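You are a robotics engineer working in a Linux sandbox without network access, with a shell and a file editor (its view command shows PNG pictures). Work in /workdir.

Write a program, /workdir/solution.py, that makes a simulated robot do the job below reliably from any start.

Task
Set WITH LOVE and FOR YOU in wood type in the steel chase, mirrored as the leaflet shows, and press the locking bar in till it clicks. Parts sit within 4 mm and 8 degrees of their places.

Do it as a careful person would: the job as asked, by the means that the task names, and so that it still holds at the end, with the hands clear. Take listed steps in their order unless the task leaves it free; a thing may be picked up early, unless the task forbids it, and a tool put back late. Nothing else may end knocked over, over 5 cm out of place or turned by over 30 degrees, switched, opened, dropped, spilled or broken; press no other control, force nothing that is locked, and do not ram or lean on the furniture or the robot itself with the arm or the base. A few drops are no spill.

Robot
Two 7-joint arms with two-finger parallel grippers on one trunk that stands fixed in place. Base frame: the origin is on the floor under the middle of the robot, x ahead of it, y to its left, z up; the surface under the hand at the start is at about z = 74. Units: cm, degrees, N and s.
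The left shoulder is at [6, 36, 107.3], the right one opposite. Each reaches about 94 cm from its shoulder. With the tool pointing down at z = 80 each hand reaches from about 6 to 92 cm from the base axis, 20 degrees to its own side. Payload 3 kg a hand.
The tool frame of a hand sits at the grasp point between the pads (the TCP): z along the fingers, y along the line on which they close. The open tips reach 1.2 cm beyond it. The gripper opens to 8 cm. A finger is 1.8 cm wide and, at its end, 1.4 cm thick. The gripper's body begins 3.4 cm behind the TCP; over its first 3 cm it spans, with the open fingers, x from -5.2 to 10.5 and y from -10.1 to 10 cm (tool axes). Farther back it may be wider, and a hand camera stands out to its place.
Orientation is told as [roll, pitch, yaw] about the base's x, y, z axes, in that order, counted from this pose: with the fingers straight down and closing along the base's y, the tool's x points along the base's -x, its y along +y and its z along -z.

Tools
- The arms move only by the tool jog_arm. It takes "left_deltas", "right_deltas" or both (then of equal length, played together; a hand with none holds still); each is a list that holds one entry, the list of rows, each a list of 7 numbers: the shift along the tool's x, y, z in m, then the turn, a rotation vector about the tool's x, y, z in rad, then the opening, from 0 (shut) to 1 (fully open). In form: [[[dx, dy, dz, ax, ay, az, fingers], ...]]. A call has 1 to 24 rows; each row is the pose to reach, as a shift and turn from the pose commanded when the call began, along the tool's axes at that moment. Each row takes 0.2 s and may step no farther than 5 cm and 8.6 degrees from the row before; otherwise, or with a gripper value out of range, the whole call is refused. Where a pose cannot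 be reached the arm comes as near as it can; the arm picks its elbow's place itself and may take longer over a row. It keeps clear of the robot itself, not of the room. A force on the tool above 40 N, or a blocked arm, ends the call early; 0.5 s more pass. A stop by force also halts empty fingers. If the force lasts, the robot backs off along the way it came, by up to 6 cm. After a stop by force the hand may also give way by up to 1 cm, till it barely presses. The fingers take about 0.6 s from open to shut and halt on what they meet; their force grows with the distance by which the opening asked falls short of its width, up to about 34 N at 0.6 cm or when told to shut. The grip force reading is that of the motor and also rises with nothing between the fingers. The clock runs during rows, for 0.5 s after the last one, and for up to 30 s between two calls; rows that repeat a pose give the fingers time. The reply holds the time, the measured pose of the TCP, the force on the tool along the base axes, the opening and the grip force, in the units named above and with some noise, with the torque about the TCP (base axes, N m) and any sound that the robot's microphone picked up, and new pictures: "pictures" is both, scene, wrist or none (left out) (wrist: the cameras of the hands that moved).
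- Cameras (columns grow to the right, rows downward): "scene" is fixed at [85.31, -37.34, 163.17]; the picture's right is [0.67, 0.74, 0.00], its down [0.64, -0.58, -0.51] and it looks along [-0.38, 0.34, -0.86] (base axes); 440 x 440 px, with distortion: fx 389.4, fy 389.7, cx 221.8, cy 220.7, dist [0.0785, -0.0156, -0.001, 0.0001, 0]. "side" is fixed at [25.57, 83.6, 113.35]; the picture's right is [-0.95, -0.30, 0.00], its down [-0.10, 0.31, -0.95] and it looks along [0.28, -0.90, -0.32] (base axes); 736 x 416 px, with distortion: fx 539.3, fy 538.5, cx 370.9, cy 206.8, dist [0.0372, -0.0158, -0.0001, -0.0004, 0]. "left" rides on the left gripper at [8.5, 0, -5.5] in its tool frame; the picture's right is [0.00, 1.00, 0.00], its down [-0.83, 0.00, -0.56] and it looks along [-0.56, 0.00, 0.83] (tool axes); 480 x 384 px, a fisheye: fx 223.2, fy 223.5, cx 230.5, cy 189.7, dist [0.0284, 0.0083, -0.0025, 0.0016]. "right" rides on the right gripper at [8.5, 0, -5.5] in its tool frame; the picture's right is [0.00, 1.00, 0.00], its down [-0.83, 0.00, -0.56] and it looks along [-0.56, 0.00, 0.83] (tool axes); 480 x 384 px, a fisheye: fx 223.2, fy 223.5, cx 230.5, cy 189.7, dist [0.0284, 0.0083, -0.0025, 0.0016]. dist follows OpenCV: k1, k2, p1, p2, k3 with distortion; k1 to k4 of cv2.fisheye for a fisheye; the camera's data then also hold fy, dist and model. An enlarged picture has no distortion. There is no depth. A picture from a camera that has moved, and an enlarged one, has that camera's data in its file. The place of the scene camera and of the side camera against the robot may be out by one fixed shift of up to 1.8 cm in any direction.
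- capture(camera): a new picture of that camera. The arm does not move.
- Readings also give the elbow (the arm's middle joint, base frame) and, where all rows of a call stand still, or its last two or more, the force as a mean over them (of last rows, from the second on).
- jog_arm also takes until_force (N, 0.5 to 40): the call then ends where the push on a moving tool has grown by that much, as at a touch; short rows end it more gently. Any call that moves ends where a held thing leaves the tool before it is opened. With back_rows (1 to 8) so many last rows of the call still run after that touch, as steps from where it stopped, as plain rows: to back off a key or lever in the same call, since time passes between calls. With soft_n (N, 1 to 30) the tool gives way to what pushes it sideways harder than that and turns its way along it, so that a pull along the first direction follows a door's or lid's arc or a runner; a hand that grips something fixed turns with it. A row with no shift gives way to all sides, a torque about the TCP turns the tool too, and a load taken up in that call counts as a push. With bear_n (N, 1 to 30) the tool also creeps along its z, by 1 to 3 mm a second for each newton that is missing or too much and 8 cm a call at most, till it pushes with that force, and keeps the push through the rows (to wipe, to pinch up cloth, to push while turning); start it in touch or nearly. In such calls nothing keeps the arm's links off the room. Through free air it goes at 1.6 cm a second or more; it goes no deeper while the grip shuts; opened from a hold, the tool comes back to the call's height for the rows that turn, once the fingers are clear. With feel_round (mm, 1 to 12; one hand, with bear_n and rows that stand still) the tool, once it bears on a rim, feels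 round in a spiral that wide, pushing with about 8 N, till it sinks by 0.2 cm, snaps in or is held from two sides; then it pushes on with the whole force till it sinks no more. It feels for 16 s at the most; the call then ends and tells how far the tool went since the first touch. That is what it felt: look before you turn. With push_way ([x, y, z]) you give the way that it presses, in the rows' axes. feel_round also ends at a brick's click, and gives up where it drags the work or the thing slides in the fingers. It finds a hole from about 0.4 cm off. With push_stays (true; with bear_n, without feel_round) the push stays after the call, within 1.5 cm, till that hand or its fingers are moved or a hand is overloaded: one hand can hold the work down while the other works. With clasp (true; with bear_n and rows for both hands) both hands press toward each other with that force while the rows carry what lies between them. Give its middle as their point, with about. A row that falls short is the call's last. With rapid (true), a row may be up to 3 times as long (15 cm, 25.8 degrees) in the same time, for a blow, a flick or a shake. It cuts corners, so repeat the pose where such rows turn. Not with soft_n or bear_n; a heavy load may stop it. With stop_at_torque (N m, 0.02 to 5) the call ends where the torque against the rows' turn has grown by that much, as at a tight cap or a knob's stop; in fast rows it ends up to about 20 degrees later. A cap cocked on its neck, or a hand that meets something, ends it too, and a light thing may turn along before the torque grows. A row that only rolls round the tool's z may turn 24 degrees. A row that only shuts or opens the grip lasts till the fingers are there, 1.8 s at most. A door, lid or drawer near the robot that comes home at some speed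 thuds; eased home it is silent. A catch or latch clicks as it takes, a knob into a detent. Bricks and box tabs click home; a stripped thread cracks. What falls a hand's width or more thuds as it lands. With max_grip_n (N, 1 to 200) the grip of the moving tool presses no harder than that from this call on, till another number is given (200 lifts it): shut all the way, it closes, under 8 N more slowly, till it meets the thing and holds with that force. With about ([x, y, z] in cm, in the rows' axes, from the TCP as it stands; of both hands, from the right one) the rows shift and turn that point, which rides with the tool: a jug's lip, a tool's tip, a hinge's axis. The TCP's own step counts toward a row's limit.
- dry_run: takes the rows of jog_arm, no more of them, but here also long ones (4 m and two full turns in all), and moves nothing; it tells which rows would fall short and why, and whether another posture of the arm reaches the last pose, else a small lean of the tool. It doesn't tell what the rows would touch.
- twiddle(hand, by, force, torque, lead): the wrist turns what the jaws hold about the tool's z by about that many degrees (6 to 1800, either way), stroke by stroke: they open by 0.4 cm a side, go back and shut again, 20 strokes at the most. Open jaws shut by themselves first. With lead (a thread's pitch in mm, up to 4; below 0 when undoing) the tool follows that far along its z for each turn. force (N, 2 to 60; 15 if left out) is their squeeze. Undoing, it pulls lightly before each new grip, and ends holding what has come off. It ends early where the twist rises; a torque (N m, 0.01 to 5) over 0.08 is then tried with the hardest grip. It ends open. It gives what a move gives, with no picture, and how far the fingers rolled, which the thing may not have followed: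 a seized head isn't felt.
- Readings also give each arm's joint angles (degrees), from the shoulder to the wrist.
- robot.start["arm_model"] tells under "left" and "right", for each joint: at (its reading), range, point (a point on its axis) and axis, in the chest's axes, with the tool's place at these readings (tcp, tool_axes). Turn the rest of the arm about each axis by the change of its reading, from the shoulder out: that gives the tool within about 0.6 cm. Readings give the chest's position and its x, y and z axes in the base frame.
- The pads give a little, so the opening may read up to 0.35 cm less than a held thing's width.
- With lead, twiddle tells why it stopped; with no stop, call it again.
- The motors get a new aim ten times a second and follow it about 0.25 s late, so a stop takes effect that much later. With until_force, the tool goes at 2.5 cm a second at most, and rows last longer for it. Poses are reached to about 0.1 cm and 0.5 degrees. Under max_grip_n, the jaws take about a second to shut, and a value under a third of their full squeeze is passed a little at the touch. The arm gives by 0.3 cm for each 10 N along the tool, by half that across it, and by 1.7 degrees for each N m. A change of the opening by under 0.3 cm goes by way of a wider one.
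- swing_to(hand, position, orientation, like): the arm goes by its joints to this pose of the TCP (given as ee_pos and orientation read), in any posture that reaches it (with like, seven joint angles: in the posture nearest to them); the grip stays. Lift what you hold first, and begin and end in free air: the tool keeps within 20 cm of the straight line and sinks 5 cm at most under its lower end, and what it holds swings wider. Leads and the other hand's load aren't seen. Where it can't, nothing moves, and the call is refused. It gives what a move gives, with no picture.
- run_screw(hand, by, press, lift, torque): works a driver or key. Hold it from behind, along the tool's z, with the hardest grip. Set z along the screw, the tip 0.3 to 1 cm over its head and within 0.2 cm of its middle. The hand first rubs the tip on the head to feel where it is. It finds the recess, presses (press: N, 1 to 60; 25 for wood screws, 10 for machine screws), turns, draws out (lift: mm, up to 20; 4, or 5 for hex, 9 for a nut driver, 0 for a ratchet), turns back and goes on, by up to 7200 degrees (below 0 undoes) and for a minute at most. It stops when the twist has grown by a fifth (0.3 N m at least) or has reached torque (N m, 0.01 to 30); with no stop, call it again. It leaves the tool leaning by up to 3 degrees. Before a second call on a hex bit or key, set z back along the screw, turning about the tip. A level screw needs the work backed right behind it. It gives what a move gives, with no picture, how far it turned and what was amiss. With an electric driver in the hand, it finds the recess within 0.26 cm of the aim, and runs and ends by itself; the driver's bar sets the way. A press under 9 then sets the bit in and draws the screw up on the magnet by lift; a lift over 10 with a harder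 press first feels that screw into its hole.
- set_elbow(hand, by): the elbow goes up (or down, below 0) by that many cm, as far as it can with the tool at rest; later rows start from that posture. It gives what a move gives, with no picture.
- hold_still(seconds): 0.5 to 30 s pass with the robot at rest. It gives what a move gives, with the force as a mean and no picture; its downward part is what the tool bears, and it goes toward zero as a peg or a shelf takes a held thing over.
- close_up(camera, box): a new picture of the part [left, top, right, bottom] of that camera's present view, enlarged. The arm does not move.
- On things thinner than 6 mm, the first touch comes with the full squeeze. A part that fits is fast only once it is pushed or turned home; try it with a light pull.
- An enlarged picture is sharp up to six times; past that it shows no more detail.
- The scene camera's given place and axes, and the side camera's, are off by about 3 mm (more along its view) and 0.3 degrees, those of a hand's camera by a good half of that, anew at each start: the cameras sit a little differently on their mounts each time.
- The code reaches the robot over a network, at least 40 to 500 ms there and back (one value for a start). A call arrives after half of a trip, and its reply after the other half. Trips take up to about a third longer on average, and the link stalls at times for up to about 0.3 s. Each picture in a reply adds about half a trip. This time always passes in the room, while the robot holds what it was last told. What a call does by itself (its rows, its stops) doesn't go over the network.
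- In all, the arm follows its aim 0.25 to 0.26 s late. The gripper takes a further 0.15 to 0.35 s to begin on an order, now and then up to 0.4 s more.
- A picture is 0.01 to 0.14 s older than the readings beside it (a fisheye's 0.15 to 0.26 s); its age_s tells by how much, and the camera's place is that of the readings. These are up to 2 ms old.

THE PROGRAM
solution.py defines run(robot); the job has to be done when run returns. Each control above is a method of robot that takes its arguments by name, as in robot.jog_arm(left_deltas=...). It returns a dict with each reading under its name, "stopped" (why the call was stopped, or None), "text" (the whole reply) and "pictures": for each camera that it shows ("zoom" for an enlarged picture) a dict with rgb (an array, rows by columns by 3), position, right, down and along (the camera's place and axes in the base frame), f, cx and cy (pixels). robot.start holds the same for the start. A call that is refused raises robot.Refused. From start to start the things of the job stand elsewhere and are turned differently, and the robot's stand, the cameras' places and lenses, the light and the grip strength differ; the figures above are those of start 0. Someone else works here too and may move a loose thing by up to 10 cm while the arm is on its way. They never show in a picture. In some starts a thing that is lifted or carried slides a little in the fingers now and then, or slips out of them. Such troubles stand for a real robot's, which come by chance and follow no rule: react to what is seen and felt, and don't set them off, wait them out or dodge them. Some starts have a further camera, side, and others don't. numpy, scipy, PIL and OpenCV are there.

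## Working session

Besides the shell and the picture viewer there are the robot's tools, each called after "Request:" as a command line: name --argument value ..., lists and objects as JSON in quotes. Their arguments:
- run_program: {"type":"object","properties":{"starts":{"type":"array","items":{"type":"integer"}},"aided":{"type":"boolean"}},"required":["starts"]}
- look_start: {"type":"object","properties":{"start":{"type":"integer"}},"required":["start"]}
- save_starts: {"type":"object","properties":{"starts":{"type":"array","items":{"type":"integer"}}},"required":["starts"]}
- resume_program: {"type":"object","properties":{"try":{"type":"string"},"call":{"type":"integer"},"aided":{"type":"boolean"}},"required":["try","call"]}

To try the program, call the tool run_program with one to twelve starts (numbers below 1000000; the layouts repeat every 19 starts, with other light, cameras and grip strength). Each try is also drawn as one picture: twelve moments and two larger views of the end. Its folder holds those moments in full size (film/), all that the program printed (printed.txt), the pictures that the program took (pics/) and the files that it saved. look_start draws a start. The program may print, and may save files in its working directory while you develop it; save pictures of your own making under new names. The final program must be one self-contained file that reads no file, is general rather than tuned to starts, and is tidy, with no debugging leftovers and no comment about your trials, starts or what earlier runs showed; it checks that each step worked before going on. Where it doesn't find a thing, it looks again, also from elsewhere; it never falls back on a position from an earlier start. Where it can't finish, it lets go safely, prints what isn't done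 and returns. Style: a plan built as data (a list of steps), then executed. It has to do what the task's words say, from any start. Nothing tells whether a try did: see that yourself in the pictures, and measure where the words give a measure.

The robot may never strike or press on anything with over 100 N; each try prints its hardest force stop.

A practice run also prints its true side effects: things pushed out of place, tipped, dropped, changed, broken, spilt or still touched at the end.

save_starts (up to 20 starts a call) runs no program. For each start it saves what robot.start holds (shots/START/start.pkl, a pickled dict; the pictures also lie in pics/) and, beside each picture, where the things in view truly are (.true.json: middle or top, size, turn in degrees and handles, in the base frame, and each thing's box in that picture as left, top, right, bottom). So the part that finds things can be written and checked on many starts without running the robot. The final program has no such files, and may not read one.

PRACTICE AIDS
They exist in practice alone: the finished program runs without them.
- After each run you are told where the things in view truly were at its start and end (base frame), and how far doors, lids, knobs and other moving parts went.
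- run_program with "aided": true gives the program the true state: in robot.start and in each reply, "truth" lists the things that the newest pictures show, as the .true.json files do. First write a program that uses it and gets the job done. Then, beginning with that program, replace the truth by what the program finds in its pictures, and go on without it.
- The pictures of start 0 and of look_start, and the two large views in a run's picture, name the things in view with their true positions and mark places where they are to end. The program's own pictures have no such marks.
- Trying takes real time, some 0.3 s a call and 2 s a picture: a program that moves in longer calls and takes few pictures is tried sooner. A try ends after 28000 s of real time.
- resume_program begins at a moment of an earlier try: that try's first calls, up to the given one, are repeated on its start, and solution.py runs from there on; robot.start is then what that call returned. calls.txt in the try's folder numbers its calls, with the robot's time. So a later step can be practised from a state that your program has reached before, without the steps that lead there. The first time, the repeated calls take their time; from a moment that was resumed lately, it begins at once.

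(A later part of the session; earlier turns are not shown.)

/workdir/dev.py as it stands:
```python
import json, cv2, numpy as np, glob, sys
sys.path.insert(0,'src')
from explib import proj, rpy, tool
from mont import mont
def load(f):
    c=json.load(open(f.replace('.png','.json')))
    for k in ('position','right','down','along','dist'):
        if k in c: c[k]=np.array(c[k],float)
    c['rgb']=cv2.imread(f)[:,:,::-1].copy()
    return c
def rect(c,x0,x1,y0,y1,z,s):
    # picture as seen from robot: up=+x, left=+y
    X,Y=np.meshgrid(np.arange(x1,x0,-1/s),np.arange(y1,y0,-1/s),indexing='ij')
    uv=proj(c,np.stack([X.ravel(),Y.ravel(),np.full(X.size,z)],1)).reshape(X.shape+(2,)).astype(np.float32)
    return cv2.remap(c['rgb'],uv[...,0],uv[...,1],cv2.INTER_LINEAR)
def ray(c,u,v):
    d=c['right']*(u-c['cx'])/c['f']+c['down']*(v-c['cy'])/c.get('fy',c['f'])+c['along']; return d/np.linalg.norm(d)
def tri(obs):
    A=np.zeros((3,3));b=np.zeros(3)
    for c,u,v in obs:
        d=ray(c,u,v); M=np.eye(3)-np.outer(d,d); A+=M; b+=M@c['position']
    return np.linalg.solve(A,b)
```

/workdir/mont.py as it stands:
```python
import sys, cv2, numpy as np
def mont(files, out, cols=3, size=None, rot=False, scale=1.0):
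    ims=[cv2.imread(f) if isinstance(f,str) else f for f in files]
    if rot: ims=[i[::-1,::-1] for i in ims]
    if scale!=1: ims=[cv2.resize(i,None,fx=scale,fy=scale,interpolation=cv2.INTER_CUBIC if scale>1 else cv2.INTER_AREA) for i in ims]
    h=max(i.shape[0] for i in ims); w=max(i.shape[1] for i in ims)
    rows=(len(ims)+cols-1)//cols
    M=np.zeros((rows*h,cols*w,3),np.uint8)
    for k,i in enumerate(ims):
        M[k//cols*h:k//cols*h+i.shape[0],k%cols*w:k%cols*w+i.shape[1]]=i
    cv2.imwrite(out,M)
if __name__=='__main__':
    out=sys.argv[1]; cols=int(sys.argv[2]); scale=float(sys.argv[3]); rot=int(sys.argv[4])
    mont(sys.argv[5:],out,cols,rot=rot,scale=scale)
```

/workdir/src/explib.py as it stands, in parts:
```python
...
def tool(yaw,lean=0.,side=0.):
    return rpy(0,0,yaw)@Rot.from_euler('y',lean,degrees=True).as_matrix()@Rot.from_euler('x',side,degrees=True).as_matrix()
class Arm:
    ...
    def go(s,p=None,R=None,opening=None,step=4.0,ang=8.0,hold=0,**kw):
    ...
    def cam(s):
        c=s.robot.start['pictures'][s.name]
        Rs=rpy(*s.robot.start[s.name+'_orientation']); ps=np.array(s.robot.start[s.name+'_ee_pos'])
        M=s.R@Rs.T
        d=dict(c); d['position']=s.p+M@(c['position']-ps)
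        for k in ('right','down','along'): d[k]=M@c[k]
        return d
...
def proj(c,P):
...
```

```bash
cd /workdir; ls runs; cat runs/007_start0/printed.txt; cut -c1-110 runs/008_start19/printed.txt | head -32
```

```text
002_start1
003_start0
004_start0
005_start0
006_start0
007_start0
007_start19
arrive 5.2 [62.  0. 84.] [61.92  0.   84.06] [-0.08  0.    0.06] [ 0.2 -0.1  0.3] [20.1, 38.2, 14.0, 100.2, -12.4, 43.0, -49.9]
still 6.1 [62.  0. 84.] [ 6.195e+01 -2.000e-02  8.398e+01] [-0.05 -0.02 -0.02] [ 0.2 -0.1 -0. ] [20.1, 38.2, 13.9, 100.2, -12.4, 42.9, -49.7]
still 7.0 [62.  0. 84.] [ 6.196e+01 -3.000e-02  8.399e+01] [-0.04 -0.03 -0.01] [ 0.2 -0.1 -0. ] [20.1, 38.2, 13.9, 100.2, -12.4, 42.9, -49.7]
still 7.9 [62.  0. 84.] [ 6.196e+01 -3.000e-02  8.399e+01] [-0.04 -0.03 -0.01] [ 0.2 -0.1 -0. ] [20.1, 38.2, 13.9, 100.2, -12.4, 42.9, -49.7]
hold 11.6 [62.  0. 84.] [ 6.196e+01 -3.000e-02  8.399e+01] [-0.04 -0.03 -0.01] [ 0.2 -0.1 -0. ] [20.1, 38.2, 13.9, 100.2, -12.4, 42.9, -49.7]
[0.03, 0, 0] 12.6 [62.03  0.   84.  ] [62.02 -0.1  84.  ] [-0.01 -0.1   0.  ] [ 0.2 -0.1 -0. ] [20.1, 38.2, 13.9, 100.1, -12.4, 42.9, -49.8]
[0.03, 0, 0] 13.5 [62.06  0.   84.  ] [62.02 -0.09 84.  ] [-0.04 -0.09  0.  ] [ 0.2 -0.1 -0. ] [20.1, 38.2, 13.9, 100.1, -12.4, 42.9, -49.8]
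[0.03, 0, 0] 14.4 [62.09  0.   84.  ] [ 6.208e+01 -1.000e-02  8.399e+01] [-0.01 -0.01 -0.01] [ 0.2 -0.1 -0. ] [20.1, 38.4, 13.9, 99.8, -12.4, 43.1, -49.8]
[0.03, 0, 0] 15.3 [62.12  0.   84.  ] [ 6.206e+01 -2.000e-02  8.398e+01] [-0.06 -0.02 -0.02] [ 0.2 -0.1 -0. ] [20.1, 38.4, 13.9, 99.9, -12.4, 43.1, -49.8]
[0.03, 0, 0] 16.3 [62.15  0.   84.  ] [6.216e+01 6.000e-02 8.389e+01] [ 0.01  0.06 -0.11] [ 0.2 -0.1 -0. ] [20.2, 38.6, 13.9, 99.6, -12.4, 43.1, -49.8]
[0.03, 0, 0] 17.2 [62.18  0.   84.  ] [6.214e+01 3.000e-02 8.397e+01] [-0.04  0.03 -0.03] [ 0.2 -0.1 -0. ] [20.2, 38.5, 13.9, 99.7, -12.4, 43.1, -49.8]
[-0.03, 0, 0] 18.1 [62.15  0.   84.  ] [6.214e+01 3.000e-02 8.398e+01] [-0.01  0.03 -0.02] [ 0.2 -0.1 -0. ] [20.2, 38.5, 13.9, 99.7, -12.4, 43.1, -49.8]
[-0.03, 0, 0] 19.1 [62.12  0.   84.  ] [6.215e+01 3.000e-02 8.408e+01] [0.03 0.03 0.08] [ 0.2 -0.1 -0. ] [20.1, 38.4, 13.9, 99.7, -12.3, 43.2, -49.8]
[-0.03, 0, 0] 19.9 [62.09  0.   84.  ] [6.214e+01 3.000e-02 8.398e+01] [ 0.05  0.03 -0.02] [ 0.2 -0.1 -0. ] [20.2, 38.5, 13.9, 99.7, -12.4, 43.1, -49.8]
[-0.03, 0, 0] 20.8 [62.06  0.   84.  ] [ 6.207e+01 -3.000e-02  8.394e+01] [ 0.01 -0.03 -0.06] [ 0.2 -0.1 -0. ] [20.1, 38.4, 13.9, 100.0, -12.4, 43.0, -49.8]
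[-0.03, 0, 0] 21.8 [62.03  0.   84.  ] [ 6.208e+01 -3.000e-02  8.396e+01] [ 0.05 -0.03 -0.04] [ 0.2 -0.1 -0. ] [20.1, 38.4, 13.9, 99.9, -12.4, 43.0, -49.8]
[-0.03, 0, 0] 22.7 [62.  0. 84.] [ 6.194e+01 -4.000e-02  8.395e+01] [-0.06 -0.04 -0.05] [ 0.2 -0.1 -0. ] [20.1, 38.2, 13.9, 100.3, -12.4, 42.8, -49.7]
[0, 0.03, 0] 23.6 [6.2e+01 3.0e-02 8.4e+01] [6.201e+01 4.000e-02 8.397e+01] [ 0.01  0.01 -0.03] [ 0.2 -0.1 -0. ] [20.2, 38.3, 13.9, 100.0, -12.4, 43.0, -49.7]
[0, 0.03, 0] 24.5 [6.2e+01 6.0e-02 8.4e+01] [6.201e+01 3.000e-02 8.397e+01] [ 0.01 -0.03 -0.03] [ 0.2 -0.1 -0. ] [20.2, 38.3, 13.9, 100.0, -12.4, 43.0, -49.7]
[0, 0.03, 0] 25.4 [62.    0.09 84.  ] [6.201e+01 3.000e-02 8.397e+01] [ 0.01 -0.06 -0.03] [ 0.2 -0.1 -0. ] [20.2, 38.3, 13.9, 100.0, -12.4, 43.0, -49.7]
[0, 0.03, 0] 26.3 [62.    0.12 84.  ] [61.98  0.12 83.96] [-0.02  0.   -0.04] [ 0.2 -0.1 -0. ] [20.2, 38.4, 13.9, 99.9, -12.4, 43.1, -49.7]
[0, 0.03, 0] 27.3 [62.    0.15 84.  ] [61.91  0.15 83.99] [-0.09  0.   -0.01] [ 0.2 -0.1 -0. ] [20.3, 38.3, 13.9, 100.0, -12.4, 43.0, -49.6]
[0, -0.03, 0] 28.2 [62.    0.12 84.  ] [61.92  0.15 84.  ] [-0.08  0.03  0.  ] [ 0.2 -0.1 -0. ] [20.3, 38.3, 13.9, 99.9, -12.4, 43.0, -49.6]
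[0, -0.03, 0] 29.1 [62.    0.09 84.  ] [62.02  0.1  84.01] [0.02 0.01 0.01] [ 0.2 -0.1 -0. ] [20.2, 38.4, 13.9, 99.9, -12.4, 43.1, -49.7]
[0, -0.03, 0] 30.0 [6.2e+01 6.0e-02 8.4e+01] [62.01  0.11 84.01] [0.01 0.05 0.01] [ 0.2 -0.1 -0. ] [20.2, 38.4, 13.9, 99.9, -12.4, 43.1, -49.7]
[0, -0.03, 0] 30.9 [6.2e+01 3.0e-02 8.4e+01] [62.01  0.11 84.01] [0.01 0.08 0.01] [ 0.2 -0.1 -0. ] [20.2, 38.4, 13.9, 99.9, -12.4, 43.1, -49.7]
[0, -0.03, 0] 31.8 [62.  0. 84.] [6.193e+01 2.000e-02 8.399e+01] [-0.07  0.02 -0.01] [ 0.2 -0.1 -0. ] [20.2, 38.2, 13.9, 100.1, -12.4, 42.9, -49.7]
[0, 0, -0.3] 32.7 [62.   0.  83.7] [6.198e+01 1.000e-02 8.375e+01] [-0.02  0.01  0.05] [ 0.2 -0.1 -0. ] [20.2, 38.5, 13.9, 100.0, -12.5, 42.8, -49.7]
[0, 0, -0.3] 33.6 [62.   0.  83.4] [ 6.205e+01 -7.000e-02  8.334e+01] [ 0.05 -0.07 -0.06] [ 0.2 -0.   0. ] [20.2, 39.0, 13.8, 99.9, -12.6, 42.4, -49.7]
[0, 0, -0.3] 34.5 [62.   0.  83.1] [ 6.202e+01 -4.000e-02  8.304e+01] [ 0.02 -0.04 -0.06] [ 0.2 -0.1 -0. ] [20.2, 39.3, 13.7, 99.9, -12.7, 42.2, -49.6]
[0, 0, -0.3] 35.5 [62.   0.  82.8] [ 6.205e+01 -6.000e-02  8.271e+01] [ 0.05 -0.06 -0.09] [ 0.2 -0.1 -0. ] [20.3, 39.7, 13.6, 99.8, -12.8, 41.9, -49.6]
[0, 0, 0.3] 36.5 [62.   0.  83.1] [ 6.203e+01 -4.000e-02  8.303e+01] [ 0.03 -0.04 -0.07] [ 0.2 -0.1 -0. ] [20.2, 39.3, 13.7, 99.9, -12.7, 42.1, -49.6]
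[0, 0, 0.3] 37.4 [62.   0.  83.4] [ 6.205e+01 -5.000e-02  8.333e+01] [ 0.05 -0.05 -0.07] [ 0.2 -0.1 -0. ] [20.2, 39.0, 13.8, 99.9, -12.6, 42.4, -49.7]
[0.3, 0, 0] 38.3 [62.3  0.  83.4] [ 6.237e+01 -6.000e-02  8.337e+01] [ 0.07 -0.06 -0.03] [ 0.2 -0.1 -0. ] [20.1, 39.4, 13.8, 99.2, -12.6, 42.8, -49.9]
[-0.3, 0, 0] 39.2 [62.   0.  83.4] [ 6.209e+01 -7.000e-02  8.340e+01] [ 0.09 -0.07  0.  ] [ 0.2 -0.1 -0. ] [20.1, 38.9, 13.8, 99.9, -12.6, 42.5, -49.7]
[0, 0.3, 0] 40.1 [62.   0.3 83.4] [62.05  0.29 83.38] [ 0.05 -0.01 -0.02] [ 0.2 -0.1 -0. ] [20.4, 39.2, 13.8, 99.4, -12.6, 42.7, -49.5]
[0, -0.3, 0] 41.0 [62.   0.  83.4] [6.206e+01 4.000e-02 8.338e+01] [ 0.06  0.04 -0.02] [ 0.2 -0.1 -0. ] [20.2, 39.1, 13.8, 99.8, -12.6, 42.5, -49.6]
yaw0.1 41.9 [62.   0.  83.4] [6.206e+01 4.000e-02 8.337e+01] [ 0.06  0.04 -0.03] [ 0.2 -0.1 -0.1] [20.2, 39.1, 13.8, 99.8, -12.6, 42.5, -49.6]
yaw0.2 42.8 [62.   0.  83.4] [6.206e+01 4.000e-02 8.337e+01] [ 0.06  0.04 -0.03] [ 0.2 -0.1 -0.2] [20.2, 39.1, 13.8, 99.8, -12.6, 42.5, -49.6]
yaw0.3 43.7 [62.   0.  83.4] [6.206e+01 4.000e-02 8.337e+01] [ 0.06  0.04 -0.03] [ 0.2 -0.1 -0.3] [20.2, 39.1, 13.8, 99.8, -12.6, 42.5, -49.6]
yaw0.4 44.7 [62.   0.  83.4] [6.206e+01 5.000e-02 8.337e+01] [ 0.06  0.05 -0.03] [ 0.2 -0.1  0.1] [20.1, 39.1, 13.9, 99.7, -12.7, 42.5, -50.1]
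yaw0.3 45.6 [62.   0.  83.4] [6.208e+01 2.000e-02 8.347e+01] [0.08 0.02 0.07] [ 0.2 -0.1  0.2] [20.1, 39.0, 13.9, 99.8, -12.7, 42.6, -50.1]
yaw0.2 46.5 [62.   0.  83.4] [6.208e+01 2.000e-02 8.345e+01] [0.08 0.02 0.05] [ 0.2 -0.1  0.3] [20.1, 39.0, 13.9, 99.8, -12.7, 42.6, -50.1]
yaw0.1 47.4 [62.   0.  83.4] [6.208e+01 2.000e-02 8.345e+01] [0.08 0.02 0.05] [ 0.2 -0.1 -0.1] [20.2, 39.0, 13.8, 99.8, -12.6, 42.6, -49.6]
yaw0.0 48.3 [62.   0.  83.4] [6.208e+01 2.000e-02 8.346e+01] [0.08 0.02 0.06] [ 0.2 -0.1 -0. ] [20.2, 39.0, 13.8, 99.8, -12.6, 42.6, -49.6]
slow 50.4 [62.   0.  81.4] [6.199e+01 1.000e-02 8.135e+01] [-0.01  0.01 -0.05] [ 0.2 -0.1 -0. ] [20.5, 41.1, 13.3, 99.6, -13.2, 40.7, -49.2]
fast up 51.4 [62.   0.  85.4] [62.05 -0.   85.39] [ 0.05 -0.   -0.01] [ 0.1 -0.   0. ] [19.8, 37.0, 14.4, 99.9, -12.2, 44.6, -49.9]
down 52.9 [62.   0.  81.4] [6.205e+01 7.000e-02 8.138e+01] [ 0.05  0.07 -0.02] [-0.1  0.1 -0. ] [20.6, 41.3, 13.4, 99.1, -13.5, 41.3, -49.1]
guard 54.7 [62.   0.  80.4] [62.02 -0.   80.42] [ 0.02 -0.    0.02] [-0.1  0.1 -0. ] [20.7, 42.3, 13.2, 99.0, -13.8, 40.4, -49.0]
up 56.3 [62.   0.  84.4] [6.205e+01 6.000e-02 8.447e+01] [0.05 0.06 0.07] [-0.1  0.1 -0. ] [19.9, 38.1, 14.3, 99.6, -12.7, 44.0, -49.5]cut: runs/008_start19/printed.txt: No such file or directory
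```

```bash
cd /workdir; cat > src/a_base.py <<'EOF'
import itertools
from dataclasses import dataclass, field

import cv2
import numpy as np
from scipy.ndimage import map_coordinates
from scipy.optimize import least_squares
from scipy.spatial.transform import Rotation

UP = np.array([0.0, 0.0, 1.0])
DOWNWARD = np.diag([-1.0, 1.0, -1.0])  # the tool's axes at orientation [0, 0, 0]


class Trouble(Exception):
    """A step did not work out; the text says how."""


def turn(axis, degrees):
    return Rotation.from_euler(axis, degrees, degrees=True).as_matrix()


def from_rotvec(vector):
    return Rotation.from_rotvec(vector).as_matrix()


def to_rotvec(matrix):
    return Rotation.from_matrix(matrix).as_rotvec()


def angle_between(a, b):
    """The turn in degrees that takes one set of axes to the other."""
    return np.degrees(np.arccos(np.clip((np.sum(a * b) - 1) / 2, -1, 1)))


def wrap(degrees):
    return (degrees + 180) % 360 - 180


def heading(vector):
    return np.degrees(np.arctan2(vector[1], vector[0]))


def unit(vector):
    return vector / np.linalg.norm(vector, axis=-1, keepdims=True)


def tool_axes(yaw, lean=0.0):
    """Fingers down at this yaw; a lean above zero raises the hand's camera."""
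    return turn('z', yaw) @ DOWNWARD @ turn('y', lean)


@dataclass
class Pose:
    p: np.ndarray
    R: np.ndarray = field(default_factory=lambda: np.eye(3))

    def __matmul__(self, other):
        return Pose(self.p + self.R @ other.p, self.R @ other.R)

    def inverse(self):
        return Pose(-self.R.T @ self.p, self.R.T)

    def out(self, points):
        """Points of this frame, told in the outer frame."""
        return np.asarray(points, float) @ self.R.T + self.p

    def into(self, points):
        """Points of the outer frame, told in this frame."""
        return (np.asarray(points, float) - self.p) @ self.R

    def shifted(self, by):
        return Pose(self.p + by, self.R)

    def raised(self, by):
        return self.shifted(UP * by)

    def backed(self, by):
        """A tool pose drawn back along its fingers."""
        return self.shifted(-self.R[:, 2] * by)


def box_corners(half):
    return np.array(list(itertools.product((-1, 1), repeat=3))) * half
EOF
cat > src/e5.py <<'EOF'
def plan_view(c,x0,x1,y0,y1,z,s):
    X,Y=np.meshgrid(np.arange(x0,x1,1/s),np.arange(y0,y1,1/s),indexing='ij')
    uv=proj(c,np.stack([X.ravel(),Y.ravel(),np.full(X.size,z)],1)).reshape(X.shape+(2,)).astype(np.float32)
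    return cv2.remap(c['rgb'],uv[...,0],uv[...,1],cv2.INTER_LINEAR)
def find_chase(c):
    s=4; im=np.log(plan_view(c,25,85,-35,35,76.2,s).mean(2).astype(np.float32)+10)
    X,Y=np.meshgrid(np.arange(-7.5,7.51,1/s),np.arange(-12.5,12.51,1/s),indexing='ij')
    d=np.maximum(abs(X)-5.0,abs(Y)-9.87); t=(abs(d)>0.6).astype(np.float32)
    sc=cv2.matchTemplate(im,t,cv2.TM_CCOEFF_NORMED); i,j=np.unravel_index(sc.argmax(),sc.shape)
    return np.array([25+i/s+7.5,-35+j/s+12.5,76.2]),sc.max()
def blobs(c,C,sg):
    s=5; im=plan_view(c,C[0]-27,C[0]+17,C[1]-50,C[1]+50,75.8,s).astype(np.float32)+4
    l=np.log(im); mat=np.median(l[50:180,120:380].reshape(-1,3),0); l-=mat
    gb=l[...,1]-l[...,2]; rg=l[...,0]-l[...,1]
    m=((gb+rg>0.3)&(gb>0.9*rg-0.03)&(rg>0.03)).astype(np.uint8)
    m=cv2.morphologyEx(cv2.morphologyEx(m,cv2.MORPH_CLOSE,np.ones((5,5))),cv2.MORPH_OPEN,np.ones((4,4)))
    n,lab,st,cen=cv2.connectedComponentsWithStats(m)
    P=[np.array([C[0]-27+cen[k,1]/s,C[1]-50+cen[k,0]/s,75.8]) for k in range(1,n) if st[k,4]>30]
    return [p for p in P if (p[1]-C[1])*sg>-1.5]
def run(robot):
    log=[]
    L=Arm(robot,'left'); R=Arm(robot,'right')
    L.go([38,42,102],tool(0))
    R.go([42,-5,103],tool(0)); r=robot.capture(camera='right'); log.append(('overview','right'))
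    C,sc=find_chase(r['pictures']['right']); print(C,sc)
    for A,sg in ((R,-1),(L,1)):
        pts=None
        for tag,p,yaw,lean in (('S1',[-16,20,22],0,0),('S3',[-5,32,22],90,0),('S2',[4,22,22],170,0),('C1',[0,0,12],175,0),('C2',[0,0,14],90,0),('C3',[8,0,17],10,-30),('C4',[-2,0,11],10,15)):
            A.go(C+np.array(p)*[1,sg,1],tool(-sg*yaw,lean),step=4.5,ang=8.4,hold=1)
            if tag[0]=='S':
                r=robot.capture(camera=A.name); log.append((tag+'f',A.name)); c=r['pictures'][A.name]
                if pts is None: pts=blobs(c,C,sg); print(A.name,len(pts))
                U=proj(c,np.array(pts)); rad=2.6*c['f']/np.linalg.norm(np.array(pts)-c['position'],axis=1); left=list(range(len(pts)))
                while left:
                    left.sort(key=lambda k:U[k,0]); g=[left[0]]
                    for k in sorted(left[1:],key=lambda k:np.linalg.norm(U[k]-U[g[0]])):
                        h=g+[k]
                        if ((U[h]+rad[h,None]).max(0)-(U[h]-rad[h,None]).min(0)).max()<95: g=h
                    lo=(U[g]-rad[g,None]).min(0); hi=(U[g]+rad[g,None]).max(0); m=(lo+hi)/2; h=max(40,(hi-lo).max()/2)
                    box=[int(max(0,m[0]-h)),int(max(0,m[1]-h)),int(min(480,m[0]+h)),int(min(384,m[1]+h))]
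                    if box[2]-box[0]>20 and box[3]-box[1]>20: robot.close_up(camera=A.name,box=box); log.append((tag,A.name))
                    left=[k for k in left if k not in g]
            if tag[0]=='C' or tag=='S2':
                c=A.cam(); U=proj(c,C+np.array([[a*6.2,b*11,0] for a in (-1,0,1) for b in (-1,0,1)])); lo=np.maximum(U.min(0),0); hi=np.minimum(U.max(0),[480,384])
                robot.close_up(camera=A.name,box=[int(v) for v in (*lo,*hi)]); log.append(('C'+tag,A.name))
        A.go([38,42*sg,102],tool(0),step=4.5,ang=8.4)
    pickle.dump((C,log),open('log.pkl','wb'))
EOF
cat src/explib.py src/e5.py > solution.py
python3 - <<'EOF'
import sys; sys.path.insert(0,'/workdir')
from solution import *
import pickle
for s in range(19):
    d=pickle.load(open(f'shots/{s}/start.pkl','rb')); c=d['pictures']['right']; C,sc=find_chase(c); print(s,C,round(float(sc),2),len(blobs(c,C,-1)),end=' | ')
EOF
```

```text
0 [62.75  0.   76.2 ] 0.74 7 | 1 [ 47.75 -10.25  76.2 ] 0.53 10 | 2 [53.   -5.25 76.2 ] 0.59 4 | 3 [48.25 -0.25 76.2 ] 0.56 5 | 4 [57.75 -5.   76.2 ] 0.73 10 | 5 [63.25 -0.5  76.2 ] 0.7 9 | 6 [62.5  22.25 76.2 ] 0.26 6 | 7 [62.75 -0.25 76.2 ] 0.77 9 | 8 [ 53.25 -10.    76.2 ] 0.67 9 | 9 [67.25  6.25 76.2 ] 0.26 10 | 10 [52.75 -0.25 76.2 ] 0.62 8 | 11 [58.5 -5.5 76.2] 0.59 5 | 12 [58.25 -0.25 76.2 ] 0.59 7 | 13 [58.25 -5.   76.2 ] 0.5 2 | 14 [52.75  0.   76.2 ] 0.6 6 | 15 [52.75 -5.   76.2 ] 0.65 9 | 16 [48.25 -0.5  76.2 ] 0.47 8 | 17 [48.   -0.75 76.2 ] 0.61 4 | 18 [52.75  0.   76.2 ] 0.67 11 | 
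```

Request:
run_program --starts '[0,1,2,3,4,5,6,7,8,9]'

```text
start 0: the program ran to its end; ended at 66 s after 70 calls; force stops 0; side effects: none; picture: runs/008_start0/film.png
truly, at the start (base frame, cm): spacing bar middle [52.9, 0.5, 75.5], turned -89.0 degrees; letter w block middle [58.0, 15.4, 76.1], turned -18.0 degrees; letter i block middle [75.6, 1.1, 74.6], turned 73.0 degrees; letter t block middle [63.9, -36.3, 75.2], turned 170.0 degrees; letter h block middle [43.9, 12.5, 75.6], turned 82.0 degrees; space block middle [64.5, -32.9, 74.7], turned -151.0 degrees; letter l block middle [45.6, -15.3, 76.1], turned 113.0 degrees; letter o block middle [51.9, 36.2, 75.2], turned -180.0 degrees; letter v block middle [53.3, -32.3, 75.2], turned 10.0 degrees; letter e block middle [41.8, -2.9, 75.2], turned -118.0 degrees; heart block middle [69.9, -21.0, 76.1], turned -51.0 degrees; letter f block middle [41.5, -10.6, 75.2], turned 56.0 degrees; letter o block middle [61.5, 26.7, 76.1], turned 82.0 degrees; letter r block middle [43.2, 24.6, 75.2], turned -40.0 degrees; space block middle [75.7, -1.7, 75.0], turned 177.0 degrees; letter y block middle [41.7, 7.0, 75.2], turned -62.0 degrees
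truly, at the end (base frame, cm): spacing bar middle [52.9, 0.5, 75.5], turned -89.0 degrees; letter w block middle [58.0, 15.4, 76.1], turned -18.0 degrees; letter i block middle [75.6, 1.1, 74.6], turned 73.0 degrees; letter t block middle [63.9, -36.3, 75.2], turned 170.0 degrees; letter h block middle [43.9, 12.5, 75.6], turned 82.0 degrees; space block middle [64.5, -32.9, 74.7], turned -151.0 degrees; letter l block middle [45.6, -15.3, 76.1], turned 113.0 degrees; letter o block middle [51.9, 36.2, 75.2], turned -180.0 degrees; letter v block middle [53.3, -32.3, 75.2], turned 10.0 degrees; letter e block middle [41.8, -2.9, 75.2], turned -118.0 degrees; heart block middle [69.9, -21.0, 76.1], turned -51.0 degrees; letter f block middle [41.5, -10.6, 75.2], turned 56.0 degrees; letter o block middle [61.5, 26.7, 76.1], turned 82.0 degrees; letter r block middle [43.2, 24.6, 75.2], turned -40.0 degrees; space block middle [75.7, -1.7, 75.0], turned 177.0 degrees; letter y block middle [41.7, 7.0, 75.2], turned -62.0 degrees
[62.5   0.25 76.2 ] 0.74500144
right 10
left 9

start 1: the program ran to its end; ended at 53 s after 71 calls; force stops 0; side effects: none; picture: runs/008_start1/film.png
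truly, at the start (base frame, cm): spacing bar middle [27.2, -8.0, 74.6], turned -99.0 degrees; letter w block middle [36.1, 11.8, 76.1], turned 74.0 degrees; letter i block middle [56.7, -33.6, 76.1], turned 173.0 degrees; letter t block middle [51.6, -40.4, 76.1], turned 169.0 degrees; letter h block middle [59.7, -1.6, 75.2], turned -10.0 degrees; space block middle [37.0, -0.8, 75.9], turned 102.0 degrees; letter l block middle [42.0, -45.5, 75.2], turned -70.0 degrees; letter o block middle [53.8, 18.0, 76.1], turned 163.0 degrees; letter v block middle [28.0, -21.8, 75.2], turned -165.0 degrees; letter e block middle [39.5, -12.4, 76.1], turned 147.0 degrees; heart block middle [39.9, -39.4, 76.1], turned 89.0 degrees; letter f block middle [54.4, -29.5, 76.1], turned 72.0 degrees; letter o block middle [61.6, 16.9, 75.2], turned 65.0 degrees; letter r block middle [48.3, 9.4, 76.1], turned 127.0 degrees; space block middle [61.9, -34.7, 75.0], turned -64.0 degrees; letter y block middle [54.3, 8.7, 76.1], turned 83.0 degrees
truly, at the end (base frame, cm): spacing bar middle [27.2, -8.0, 74.6], turned -99.0 degrees; letter w block middle [36.1, 11.8, 76.1], turned 74.0 degrees; letter i block middle [56.7, -33.6, 76.1], turned 173.0 degrees; letter t block middle [51.6, -40.4, 76.1], turned 169.0 degrees; letter h block middle [59.7, -1.6, 75.2], turned -10.0 degrees; space block middle [37.0, -0.8, 75.9], turned 102.0 degrees; letter l block middle [42.0, -45.5, 75.2], turned -70.0 degrees; letter o block middle [53.8, 18.0, 76.1], turned 163.0 degrees; letter v block middle [28.0, -21.8, 75.2], turned -165.0 degrees; letter e block middle [39.5, -12.4, 76.1], turned 147.0 degrees; heart block middle [39.9, -39.4, 76.1], turned 89.0 degrees; letter f block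 middle [54.4, -29.5, 76.1], turned 72.0 degrees; letter o block middle [61.6, 16.9, 75.2], turned 65.0 degrees; letter r block middle [48.3, 9.4, 76.1], turned 127.0 degrees; space block middle [61.9, -34.7, 75.0], turned -64.0 degrees; letter y block middle [54.3, 8.7, 76.1], turned 83.0 degrees
[47.5 -9.5 76.2] 0.6722104
right 11
left 11

start 2: the program ran to its end; ended at 64 s after 69 calls; force stops 0; side effects: none; picture: runs/008_start2/film.png
truly, at the start (base frame, cm): spacing bar middle [42.9, -4.5, 75.5], turned -89.0 degrees; letter w block middle [58.6, 23.7, 76.1], turned 118.0 degrees; letter i block middle [32.7, -3.0, 75.2], turned -9.0 degrees; letter t block middle [62.4, -32.8, 76.1], turned 137.0 degrees; letter h block middle [46.2, 27.6, 75.7], turned 43.0 degrees; space block middle [35.7, 10.2, 75.9], turned -6.0 degrees; letter l block middle [38.2, -3.8, 76.1], turned 135.0 degrees; letter o block middle [40.3, 28.9, 75.1], turned -22.0 degrees; letter v block middle [31.6, -23.6, 75.2], turned -22.0 degrees; letter e block middle [32.5, -10.4, 75.3], turned 101.0 degrees; heart block middle [36.6, -20.1, 76.1], turned -45.0 degrees; letter f block middle [33.8, -38.1, 75.2], turned 67.0 degrees; letter o block middle [43.1, -19.3, 76.1], turned -5.0 degrees; letter r block middle [56.5, 33.3, 75.2], turned 119.0 degrees; space block middle [56.0, -35.1, 75.9], turned -115.0 degrees; letter y block middle [49.0, 15.6, 76.1], turned 96.0 degrees
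truly, at the end (base frame, cm): spacing bar middle [42.9, -4.5, 75.5], turned -89.0 degrees; letter w block middle [58.6, 23.7, 76.1], turned 118.0 degrees; letter i block middle [32.7, -3.0, 75.2], turned -9.0 degrees; letter t block middle [62.4, -32.8, 76.1], turned 137.0 degrees; letter h block middle [46.2, 27.6, 75.7], turned 43.0 degrees; space block middle [35.7, 10.2, 75.9], turned -6.0 degrees; letter l block middle [38.2, -3.8, 76.1], turned 135.0 degrees; letter o block middle [40.3, 28.9, 75.1], turned -22.0 degrees; letter v block middle [31.6, -23.6, 75.2], turned -22.0 degrees; letter e block middle [32.5, -10.4, 75.3], turned 101.0 degrees; heart block middle [36.6, -20.1, 76.1], turned -45.0 degrees; letter f block middle [33.8, -38.1, 75.2], turned 67.0 degrees; letter o block middle [43.1, -19.3, 76.1], turned -5.0 degrees; letter r block middle [56.5, 33.3, 75.2], turned 119.0 degrees; space block middle [56.0, -35.1, 75.9], turned -115.0 degrees; letter y block middle [49.0, 15.6, 76.1], turned 96.0 degrees
[52.5  -4.75 76.2 ] 0.70498437
right 12
left 10

start 3: the program ran to its end; ended at 51 s after 73 calls; force stops 0; side effects: none; picture: runs/008_start3/film.png
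truly, at the start (base frame, cm): spacing bar middle [37.9, 0.5, 75.5], turned -89.0 degrees; letter w block middle [30.5, -3.9, 76.1], turned -64.0 degrees; letter i block middle [32.8, -22.4, 76.1], turned -38.0 degrees; letter t block middle [62.7, -29.3, 75.2], turned 139.0 degrees; letter h block middle [41.8, 20.3, 76.1], turned -12.0 degrees; space block middle [59.8, 0.8, 75.0], turned -166.0 degrees; letter l block middle [52.2, -35.9, 75.2], turned 117.0 degrees; letter o block middle [27.9, 13.6, 75.2], turned 6.0 degrees; letter v block middle [31.0, -18.0, 76.1], turned -161.0 degrees; letter e block middle [57.8, 8.7, 76.1], turned 88.0 degrees; heart block middle [26.8, -23.2, 75.2], turned -77.0 degrees; letter f block middle [54.6, -22.2, 76.1], turned -50.0 degrees; letter o block middle [47.6, 22.6, 76.1], turned 22.0 degrees; letter r block middle [34.8, 26.9, 76.1], turned 49.0 degrees; space block middle [39.9, -16.4, 75.9], turned -165.0 degrees; letter y block middle [62.3, 28.1, 75.2], turned 145.0 degrees
truly, at the end (base frame, cm): spacing bar middle [37.9, 0.5, 75.5], turned -89.0 degrees; letter w block middle [30.5, -3.9, 76.1], turned -64.0 degrees; letter i block middle [32.8, -22.4, 76.1], turned -38.0 degrees; letter t block middle [62.7, -29.3, 75.2], turned 139.0 degrees; letter h block middle [41.8, 20.3, 76.1], turned -12.0 degrees; space block middle [59.8, 0.8, 75.0], turned -166.0 degrees; letter l block middle [52.2, -35.9, 75.2], turned 117.0 degrees; letter o block middle [27.9, 13.6, 75.2], turned 6.0 degrees; letter v block middle [31.0, -18.0, 76.1], turned -161.0 degrees; letter e block middle [57.8, 8.7, 76.1], turned 88.0 degrees; heart block middle [26.8, -23.2, 75.2], turned -77.0 degrees; letter f block middle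 [54.6, -22.2, 76.1], turned -50.0 degrees; letter o block middle [47.6, 22.6, 76.1], turned 22.0 degrees; letter r block middle [34.8, 26.9, 76.1], turned 49.0 degrees; space block middle [39.9, -16.4, 75.9], turned -165.0 degrees; letter y block middle [62.3, 28.1, 75.2], turned 145.0 degrees
[48.   0.  76.2] 0.7298465
right 10
left 9

start 4: the program ran to its end; ended at 53 s after 74 calls; force stops 0; side effects: none; picture: runs/008_start4/film.png
truly, at the start (base frame, cm): spacing bar middle [39.2, -25.1, 74.6], turned 88.0 degrees; letter w block middle [71.4, 24.6, 75.2], turned -151.0 degrees; letter i block middle [43.0, -32.1, 76.1], turned 109.0 degrees; letter t block middle [64.1, -39.8, 75.2], turned -69.0 degrees; letter h block middle [54.9, 11.6, 76.1], turned 10.0 degrees; space block middle [45.5, 11.6, 75.9], turned 100.0 degrees; letter l block middle [44.6, -42.4, 75.2], turned -54.0 degrees; letter o block middle [44.3, 19.8, 76.1], turned -46.0 degrees; letter v block middle [71.0, -23.0, 75.1], turned 10.0 degrees; letter e block middle [70.2, -2.5, 75.2], turned -67.0 degrees; heart block middle [67.2, -11.5, 76.1], turned 114.0 degrees; letter f block middle [71.0, -31.3, 75.2], turned -72.0 degrees; letter o block middle [44.7, 31.5, 75.2], turned -120.0 degrees; letter r block middle [39.1, 10.7, 75.7], turned -56.0 degrees; space block middle [60.4, -33.9, 75.9], turned -56.0 degrees; letter y block middle [61.6, 29.9, 75.2], turned 142.0 degrees
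truly, at the end (base frame, cm): spacing bar middle [39.2, -25.1, 74.6], turned 88.0 degrees; letter w block middle [71.4, 24.6, 75.2], turned -151.0 degrees; letter i block middle [43.0, -32.1, 76.1], turned 109.0 degrees; letter t block middle [64.1, -39.8, 75.2], turned -69.0 degrees; letter h block middle [54.9, 11.6, 76.1], turned 10.0 degrees; space block middle [45.5, 11.6, 75.9], turned 100.0 degrees; letter l block middle [44.6, -42.4, 75.2], turned -54.0 degrees; letter o block middle [44.3, 19.8, 76.1], turned -46.0 degrees; letter v block middle [71.0, -23.0, 75.1], turned 10.0 degrees; letter e block middle [70.2, -2.5, 75.2], turned -67.0 degrees; heart block middle [67.2, -11.5, 76.1], turned 114.0 degrees; letter f block middle [71.0, -31.3, 75.2], turned -72.0 degrees; letter o block middle [44.7, 31.5, 75.2], turned -120.0 degrees; letter r block middle [39.1, 10.7, 75.7], turned -56.0 degrees; space block middle [60.4, -33.9, 75.9], turned -56.0 degrees; letter y block middle [61.6, 29.9, 75.2], turned 142.0 degrees
[57.25 -4.75 76.2 ] 0.7613172
right 11
left 10

start 5: the program ran to its end; ended at 52 s after 73 calls; force stops 0; side effects: none; picture: runs/008_start5/film.png
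truly, at the start (base frame, cm): spacing bar middle [52.9, 0.5, 75.5], turned -89.0 degrees; letter w block middle [63.8, 25.0, 76.1], turned -179.0 degrees; letter i block middle [43.7, -35.1, 75.2], turned 35.0 degrees; letter t block middle [59.1, -31.5, 75.7], turned -151.0 degrees; letter h block middle [73.0, 7.8, 76.1], turned -106.0 degrees; space block middle [42.1, -17.2, 75.0], turned -57.0 degrees; letter l block middle [67.8, -15.4, 76.1], turned -15.0 degrees; letter o block middle [72.4, -1.6, 76.1], turned 76.0 degrees; letter v block middle [69.1, -35.0, 75.2], turned 85.0 degrees; letter e block middle [69.9, 26.5, 76.1], turned 153.0 degrees; heart block middle [58.1, -35.9, 75.2], turned 32.0 degrees; letter f block middle [75.3, -27.4, 75.2], turned 12.0 degrees; letter o block middle [55.6, 17.4, 76.1], turned -137.0 degrees; letter r block middle [68.7, 37.9, 75.2], turned 38.0 degrees; space block middle [74.5, -35.6, 75.0], turned -10.0 degrees; letter y block middle [43.2, 21.0, 75.2], turned -61.0 degrees
truly, at the end (base frame, cm): spacing bar middle [52.9, 0.5, 75.5], turned -89.0 degrees; letter w block middle [63.8, 25.0, 76.1], turned -179.0 degrees; letter i block middle [43.7, -35.1, 75.2], turned 35.0 degrees; letter t block middle [59.1, -31.5, 75.7], turned -151.0 degrees; letter h block middle [73.0, 7.8, 76.1], turned -106.0 degrees; space block middle [42.1, -17.2, 75.0], turned -57.0 degrees; letter l block middle [67.8, -15.4, 76.1], turned -15.0 degrees; letter o block middle [72.4, -1.6, 76.1], turned 76.0 degrees; letter v block middle [69.1, -35.0, 75.2], turned 85.0 degrees; letter e block middle [69.9, 26.5, 76.1], turned 153.0 degrees; heart block middle [58.1, -35.9, 75.2], turned 32.0 degrees; letter f block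 middle [75.3, -27.4, 75.2], turned 12.0 degrees; letter o block middle [55.6, 17.4, 76.1], turned -137.0 degrees; letter r block middle [68.7, 37.9, 75.2], turned 38.0 degrees; space block middle [74.5, -35.6, 75.0], turned -10.0 degrees; letter y block middle [43.2, 21.0, 75.2], turned -61.0 degrees
[62.75  0.25 76.2 ] 0.7597121
right 12
left 9

start 6: the program ran to its end; ended at 54 s after 70 calls; force stops 0; side effects: none; picture: runs/008_start6/film.png
truly, at the start (base frame, cm): spacing bar middle [38.6, -0.3, 75.5], turned 97.0 degrees; letter w block middle [59.7, 14.7, 75.7], turned -152.0 degrees; letter i block middle [28.3, -3.2, 75.2], turned 98.0 degrees; letter t block middle [55.4, -32.1, 75.6], turned -26.0 degrees; letter h block middle [38.9, 18.7, 76.1], turned 20.0 degrees; space block middle [37.9, -28.2, 75.9], turned 114.0 degrees; letter l block middle [28.4, -14.3, 75.2], turned 80.0 degrees; letter o block middle [33.1, 26.8, 76.1], turned -7.0 degrees; letter v block middle [28.4, -20.1, 75.2], turned 43.0 degrees; letter e block middle [57.8, 32.8, 75.6], turned 141.0 degrees; heart block middle [33.1, 15.1, 76.1], turned -60.0 degrees; letter f block middle [39.0, -21.4, 76.1], turned 165.0 degrees; letter o block middle [34.7, 34.3, 75.3], turned -177.0 degrees; letter r block middle [47.0, 38.2, 75.2], turned -76.0 degrees; space block middle [49.5, -35.5, 75.0], turned -4.0 degrees; letter y block middle [27.8, 21.2, 75.2], turned -2.0 degrees
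truly, at the end (base frame, cm): spacing bar middle [38.6, -0.3, 75.5], turned 97.0 degrees; letter w block middle [59.7, 14.7, 75.7], turned -152.0 degrees; letter i block middle [28.3, -3.2, 75.2], turned 98.0 degrees; letter t block middle [55.4, -32.1, 75.6], turned -26.0 degrees; letter h block middle [38.9, 18.7, 76.1], turned 20.0 degrees; space block middle [37.9, -28.2, 75.9], turned 114.0 degrees; letter l block middle [28.4, -14.3, 75.2], turned 80.0 degrees; letter o block middle [33.1, 26.8, 76.1], turned -7.0 degrees; letter v block middle [28.4, -20.1, 75.2], turned 43.0 degrees; letter e block middle [57.8, 32.8, 75.6], turned 141.0 degrees; heart block middle [33.1, 15.1, 76.1], turned -60.0 degrees; letter f block middle [39.0, -21.4, 76.1], turned 165.0 degrees; letter o block middle [34.7, 34.3, 75.3], turned -177.0 degrees; letter r block middle [47.0, 38.2, 75.2], turned -76.0 degrees; space block middle [49.5, -35.5, 75.0], turned -4.0 degrees; letter y block middle [27.8, 21.2, 75.2], turned -2.0 degrees
[47.75  0.   76.2 ] 0.683456
right 9
left 11

start 7: the program ran to its end; ended at 72 s after 66 calls; force stops 0; side effects: none; picture: runs/008_start7/film.png
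truly, at the start (base frame, cm): spacing bar middle [52.9, 0.5, 75.5], turned -89.0 degrees; letter w block middle [43.7, 16.0, 75.6], turned 153.0 degrees; letter i block middle [42.9, -24.0, 75.2], turned -77.0 degrees; letter t block middle [75.7, -7.0, 75.0], turned -112.0 degrees; letter h block middle [63.0, 35.1, 75.2], turned 92.0 degrees; space block middle [77.7, -30.5, 75.0], turned -13.0 degrees; letter l block middle [47.1, -18.7, 76.1], turned 130.0 degrees; letter o block middle [47.8, 31.1, 76.1], turned 91.0 degrees; letter v block middle [72.1, -36.3, 75.2], turned -3.0 degrees; letter e block middle [70.9, 26.3, 76.1], turned -72.0 degrees; heart block middle [70.6, 13.9, 76.1], turned -85.0 degrees; letter f block middle [76.1, -0.9, 74.9], turned -15.0 degrees; letter o block middle [54.0, 22.8, 76.1], turned -53.0 degrees; letter r block middle [61.4, 21.2, 76.1], turned -90.0 degrees; space block middle [71.2, -25.4, 75.9], turned 145.0 degrees; letter y block middle [43.9, 25.5, 75.6], turned 120.0 degrees
truly, at the end (base frame, cm): spacing bar middle [52.9, 0.5, 75.5], turned -89.0 degrees; letter w block middle [43.7, 16.0, 75.6], turned 153.0 degrees; letter i block middle [42.9, -24.0, 75.2], turned -77.0 degrees; letter t block middle [75.7, -7.0, 75.0], turned -112.0 degrees; letter h block middle [63.0, 35.1, 75.2], turned 92.0 degrees; space block middle [77.7, -30.5, 75.0], turned -13.0 degrees; letter l block middle [47.1, -18.7, 76.1], turned 130.0 degrees; letter o block middle [47.8, 31.1, 76.1], turned 91.0 degrees; letter v block middle [72.1, -36.3, 75.2], turned -3.0 degrees; letter e block middle [70.9, 26.3, 76.1], turned -72.0 degrees; heart block middle [70.6, 13.9, 76.1], turned -85.0 degrees; letter f block middle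 [76.1, -0.9, 74.9], turned -15.0 degrees; letter o block middle [54.0, 22.8, 76.1], turned -53.0 degrees; letter r block middle [61.4, 21.2, 76.1], turned -90.0 degrees; space block middle [71.2, -25.4, 75.9], turned 145.0 degrees; letter y block middle [43.9, 25.5, 75.6], turned 120.0 degrees
[62.5   0.25 76.2 ] 0.7500649
right 9
left 8

start 8: the program ran to its end; ended at 79 s after 70 calls; force stops 0; side effects: none; picture: runs/008_start8/film.png
truly, at the start (base frame, cm): spacing bar middle [31.4, 2.1, 74.6], turned -88.0 degrees; letter w block middle [60.1, 19.2, 76.1], turned 112.0 degrees; letter i block middle [32.6, -23.8, 75.2], turned -173.0 degrees; letter t block middle [58.5, -42.3, 75.0], turned -17.0 degrees; letter h block middle [65.4, 11.4, 75.1], turned -143.0 degrees; space block middle [65.8, -22.1, 75.0], turned 142.0 degrees; letter l block middle [43.4, -35.8, 76.1], turned -22.0 degrees; letter o block middle [43.4, 7.2, 76.1], turned -14.0 degrees; letter v block middle [45.7, -23.6, 76.1], turned 18.0 degrees; letter e block middle [65.3, -0.1, 75.2], turned -83.0 degrees; heart block middle [31.5, -15.6, 75.2], turned -35.0 degrees; letter f block middle [47.2, -36.5, 76.1], turned 173.0 degrees; letter o block middle [54.1, 24.4, 75.1], turned -66.0 degrees; letter r block middle [33.1, 20.1, 75.0], turned 92.0 degrees; space block middle [66.9, -34.5, 75.0], turned 129.0 degrees; letter y block middle [45.6, 14.4, 76.1], turned 90.0 degrees
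truly, at the end (base frame, cm): spacing bar middle [31.4, 2.1, 74.6], turned -88.0 degrees; letter w block middle [60.1, 19.2, 76.1], turned 112.0 degrees; letter i block middle [32.6, -23.8, 75.2], turned -173.0 degrees; letter t block middle [58.5, -42.3, 75.0], turned -17.0 degrees; letter h block middle [65.4, 11.4, 75.1], turned -143.0 degrees; space block middle [65.8, -22.1, 75.0], turned 142.0 degrees; letter l block middle [43.4, -35.8, 76.1], turned -22.0 degrees; letter o block middle [43.4, 7.2, 76.1], turned -14.0 degrees; letter v block middle [45.7, -23.6, 76.1], turned 18.0 degrees; letter e block middle [65.3, -0.1, 75.2], turned -83.0 degrees; heart block middle [31.5, -15.6, 75.2], turned -35.0 degrees; letter f block middle [47.2, -36.5, 76.1], turned 173.0 degrees; letter o block middle [54.1, 24.4, 75.1], turned -66.0 degrees; letter r block middle [33.1, 20.1, 75.0], turned 92.0 degrees; space block middle [66.9, -34.5, 75.0], turned 129.0 degrees; letter y block middle [45.6, 14.4, 76.1], turned 90.0 degrees
[53.   -9.25 76.2 ] 0.7154607
right 11
left 10

start 9: the program ran to its end; ended at 72 s after 71 calls; force stops 0; side effects: none; picture: runs/008_start9/film.png
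truly, at the start (base frame, cm): spacing bar middle [42.9, 0.5, 75.5], turned -89.0 degrees; letter w block middle [64.9, -15.0, 75.6], turned 18.0 degrees; letter i block middle [31.7, 11.9, 75.2], turned 79.0 degrees; letter t block middle [32.2, -21.8, 75.3], turned 93.0 degrees; letter h block middle [43.2, 26.1, 76.1], turned -137.0 degrees; space block middle [53.7, -26.5, 75.9], turned 121.0 degrees; letter l block middle [33.1, -27.4, 74.9], turned -110.0 degrees; letter o block middle [49.4, 33.7, 75.1], turned -122.0 degrees; letter v block middle [59.6, -36.1, 75.2], turned 17.0 degrees; letter e block middle [62.3, -3.7, 76.1], turned 174.0 degrees; heart block middle [66.6, -28.6, 75.2], turned 26.0 degrees; letter f block middle [44.5, -16.5, 76.1], turned 167.0 degrees; letter o block middle [65.4, 24.1, 75.2], turned -23.0 degrees; letter r block middle [36.4, 20.2, 76.1], turned -170.0 degrees; space block middle [45.4, -21.1, 75.9], turned -81.0 degrees; letter y block middle [55.0, 16.0, 76.1], turned 118.0 degrees
truly, at the end (base frame, cm): spacing bar middle [42.9, 0.5, 75.5], turned -89.0 degrees; letter w block middle [64.9, -15.0, 75.6], turned 18.0 degrees; letter i block middle [31.7, 11.9, 75.2], turned 79.0 degrees; letter t block middle [32.2, -21.8, 75.3], turned 93.0 degrees; letter h block middle [43.2, 26.1, 76.1], turned -137.0 degrees; space block middle [53.7, -26.5, 75.9], turned 121.0 degrees; letter l block middle [33.1, -27.4, 74.9], turned -110.0 degrees; letter o block middle [49.4, 33.7, 75.1], turned -122.0 degrees; letter v block middle [59.6, -36.1, 75.2], turned 17.0 degrees; letter e block middle [62.3, -3.7, 76.1], turned 174.0 degrees; heart block middle [66.6, -28.6, 75.2], turned 26.0 degrees; letter f block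 middle [44.5, -16.5, 76.1], turned 167.0 degrees; letter o block middle [65.4, 24.1, 75.2], turned -23.0 degrees; letter r block middle [36.4, 20.2, 76.1], turned -170.0 degrees; space block middle [45.4, -21.1, 75.9], turned -81.0 degrees; letter y block middle [55.0, 16.0, 76.1], turned 118.0 degrees
[52.75  0.5  76.2 ] 0.7224518
right 13
left 7
```

```bash
cd /workdir; ls runs; ls runs/008_start0
```

```text
002_start1
003_start0
004_start0
005_start0
006_start0
007_start0
007_start19
008_start0
008_start1
008_start2
008_start3
008_start4
008_start5
008_start6
008_start7
008_start8
008_start9
calls.txt
film
film.png
log.pkl
pics
printed.txt
solution.py
```

```bash
cd /workdir
cat >> dev.py <<'EOF'
def survey(s,run='008'):
    import pickle
    d=f'runs/{run}_start{s}'; C,log=pickle.load(open(d+'/log.pkl','rb'))
    fs=sorted(f for f in glob.glob(d+'/pics/*.png') if '/000_' not in f)
    assert len(fs)==len(log)
    return C,[(t,h,f) for (t,h),f in zip(log,fs)]
def truth(s):
    things={}
    for f in glob.glob(f'shots/{s%19}/pics/*.true.json'):
        for t in json.load(open(f))['things']: things[(t['name'],tuple(t['centre']))]=t
    return list(things.values())
EOF
python3 - <<'EOF'
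from dev import *
C,L=survey(8)
print([(t,h[0]) for t,h,f in L])
mont([f for t,h,f in L if h=='left'][:28],'w/a.png',7,scale=0.56)
EOF
```

```text
[('overview', 'r'), ('S1f', 'r'), ('S1', 'r'), ('S1', 'r'), ('S1', 'r'), ('S1', 'r'), ('S1', 'r'), ('S1', 'r'), ('S3f', 'r'), ('S3', 'r'), ('S3', 'r'), ('S3', 'r'), ('S3', 'r'), ('S3', 'r'), ('S3', 'r'), ('S2f', 'r'), ('S2', 'r'), ('S2', 'r'), ('S2', 'r'), ('S2', 'r'), ('S2', 'r'), ('S2', 'r'), ('S2', 'r'), ('CS2', 'r'), ('CC1', 'r'), ('CC2', 'r'), ('CC3', 'r'), ('CC4', 'r'), ('S1f', 'l'), ('S1', 'l'), ('S1', 'l'), ('S1', 'l'), ('S1', 'l'), ('S1', 'l'), ('S3f', 'l'), ('S3', 'l'), ('S3', 'l'), ('S3', 'l'), ('S3', 'l'), ('S3', 'l'), ('S2f', 'l'), ('S2', 'l'), ('S2', 'l'), ('S2', 'l'), ('S2', 'l'), ('S2', 'l'), ('S2', 'l'), ('CS2', 'l'), ('CC1', 'l'), ('CC2', 'l'), ('CC3', 'l'), ('CC4', 'l')]
```

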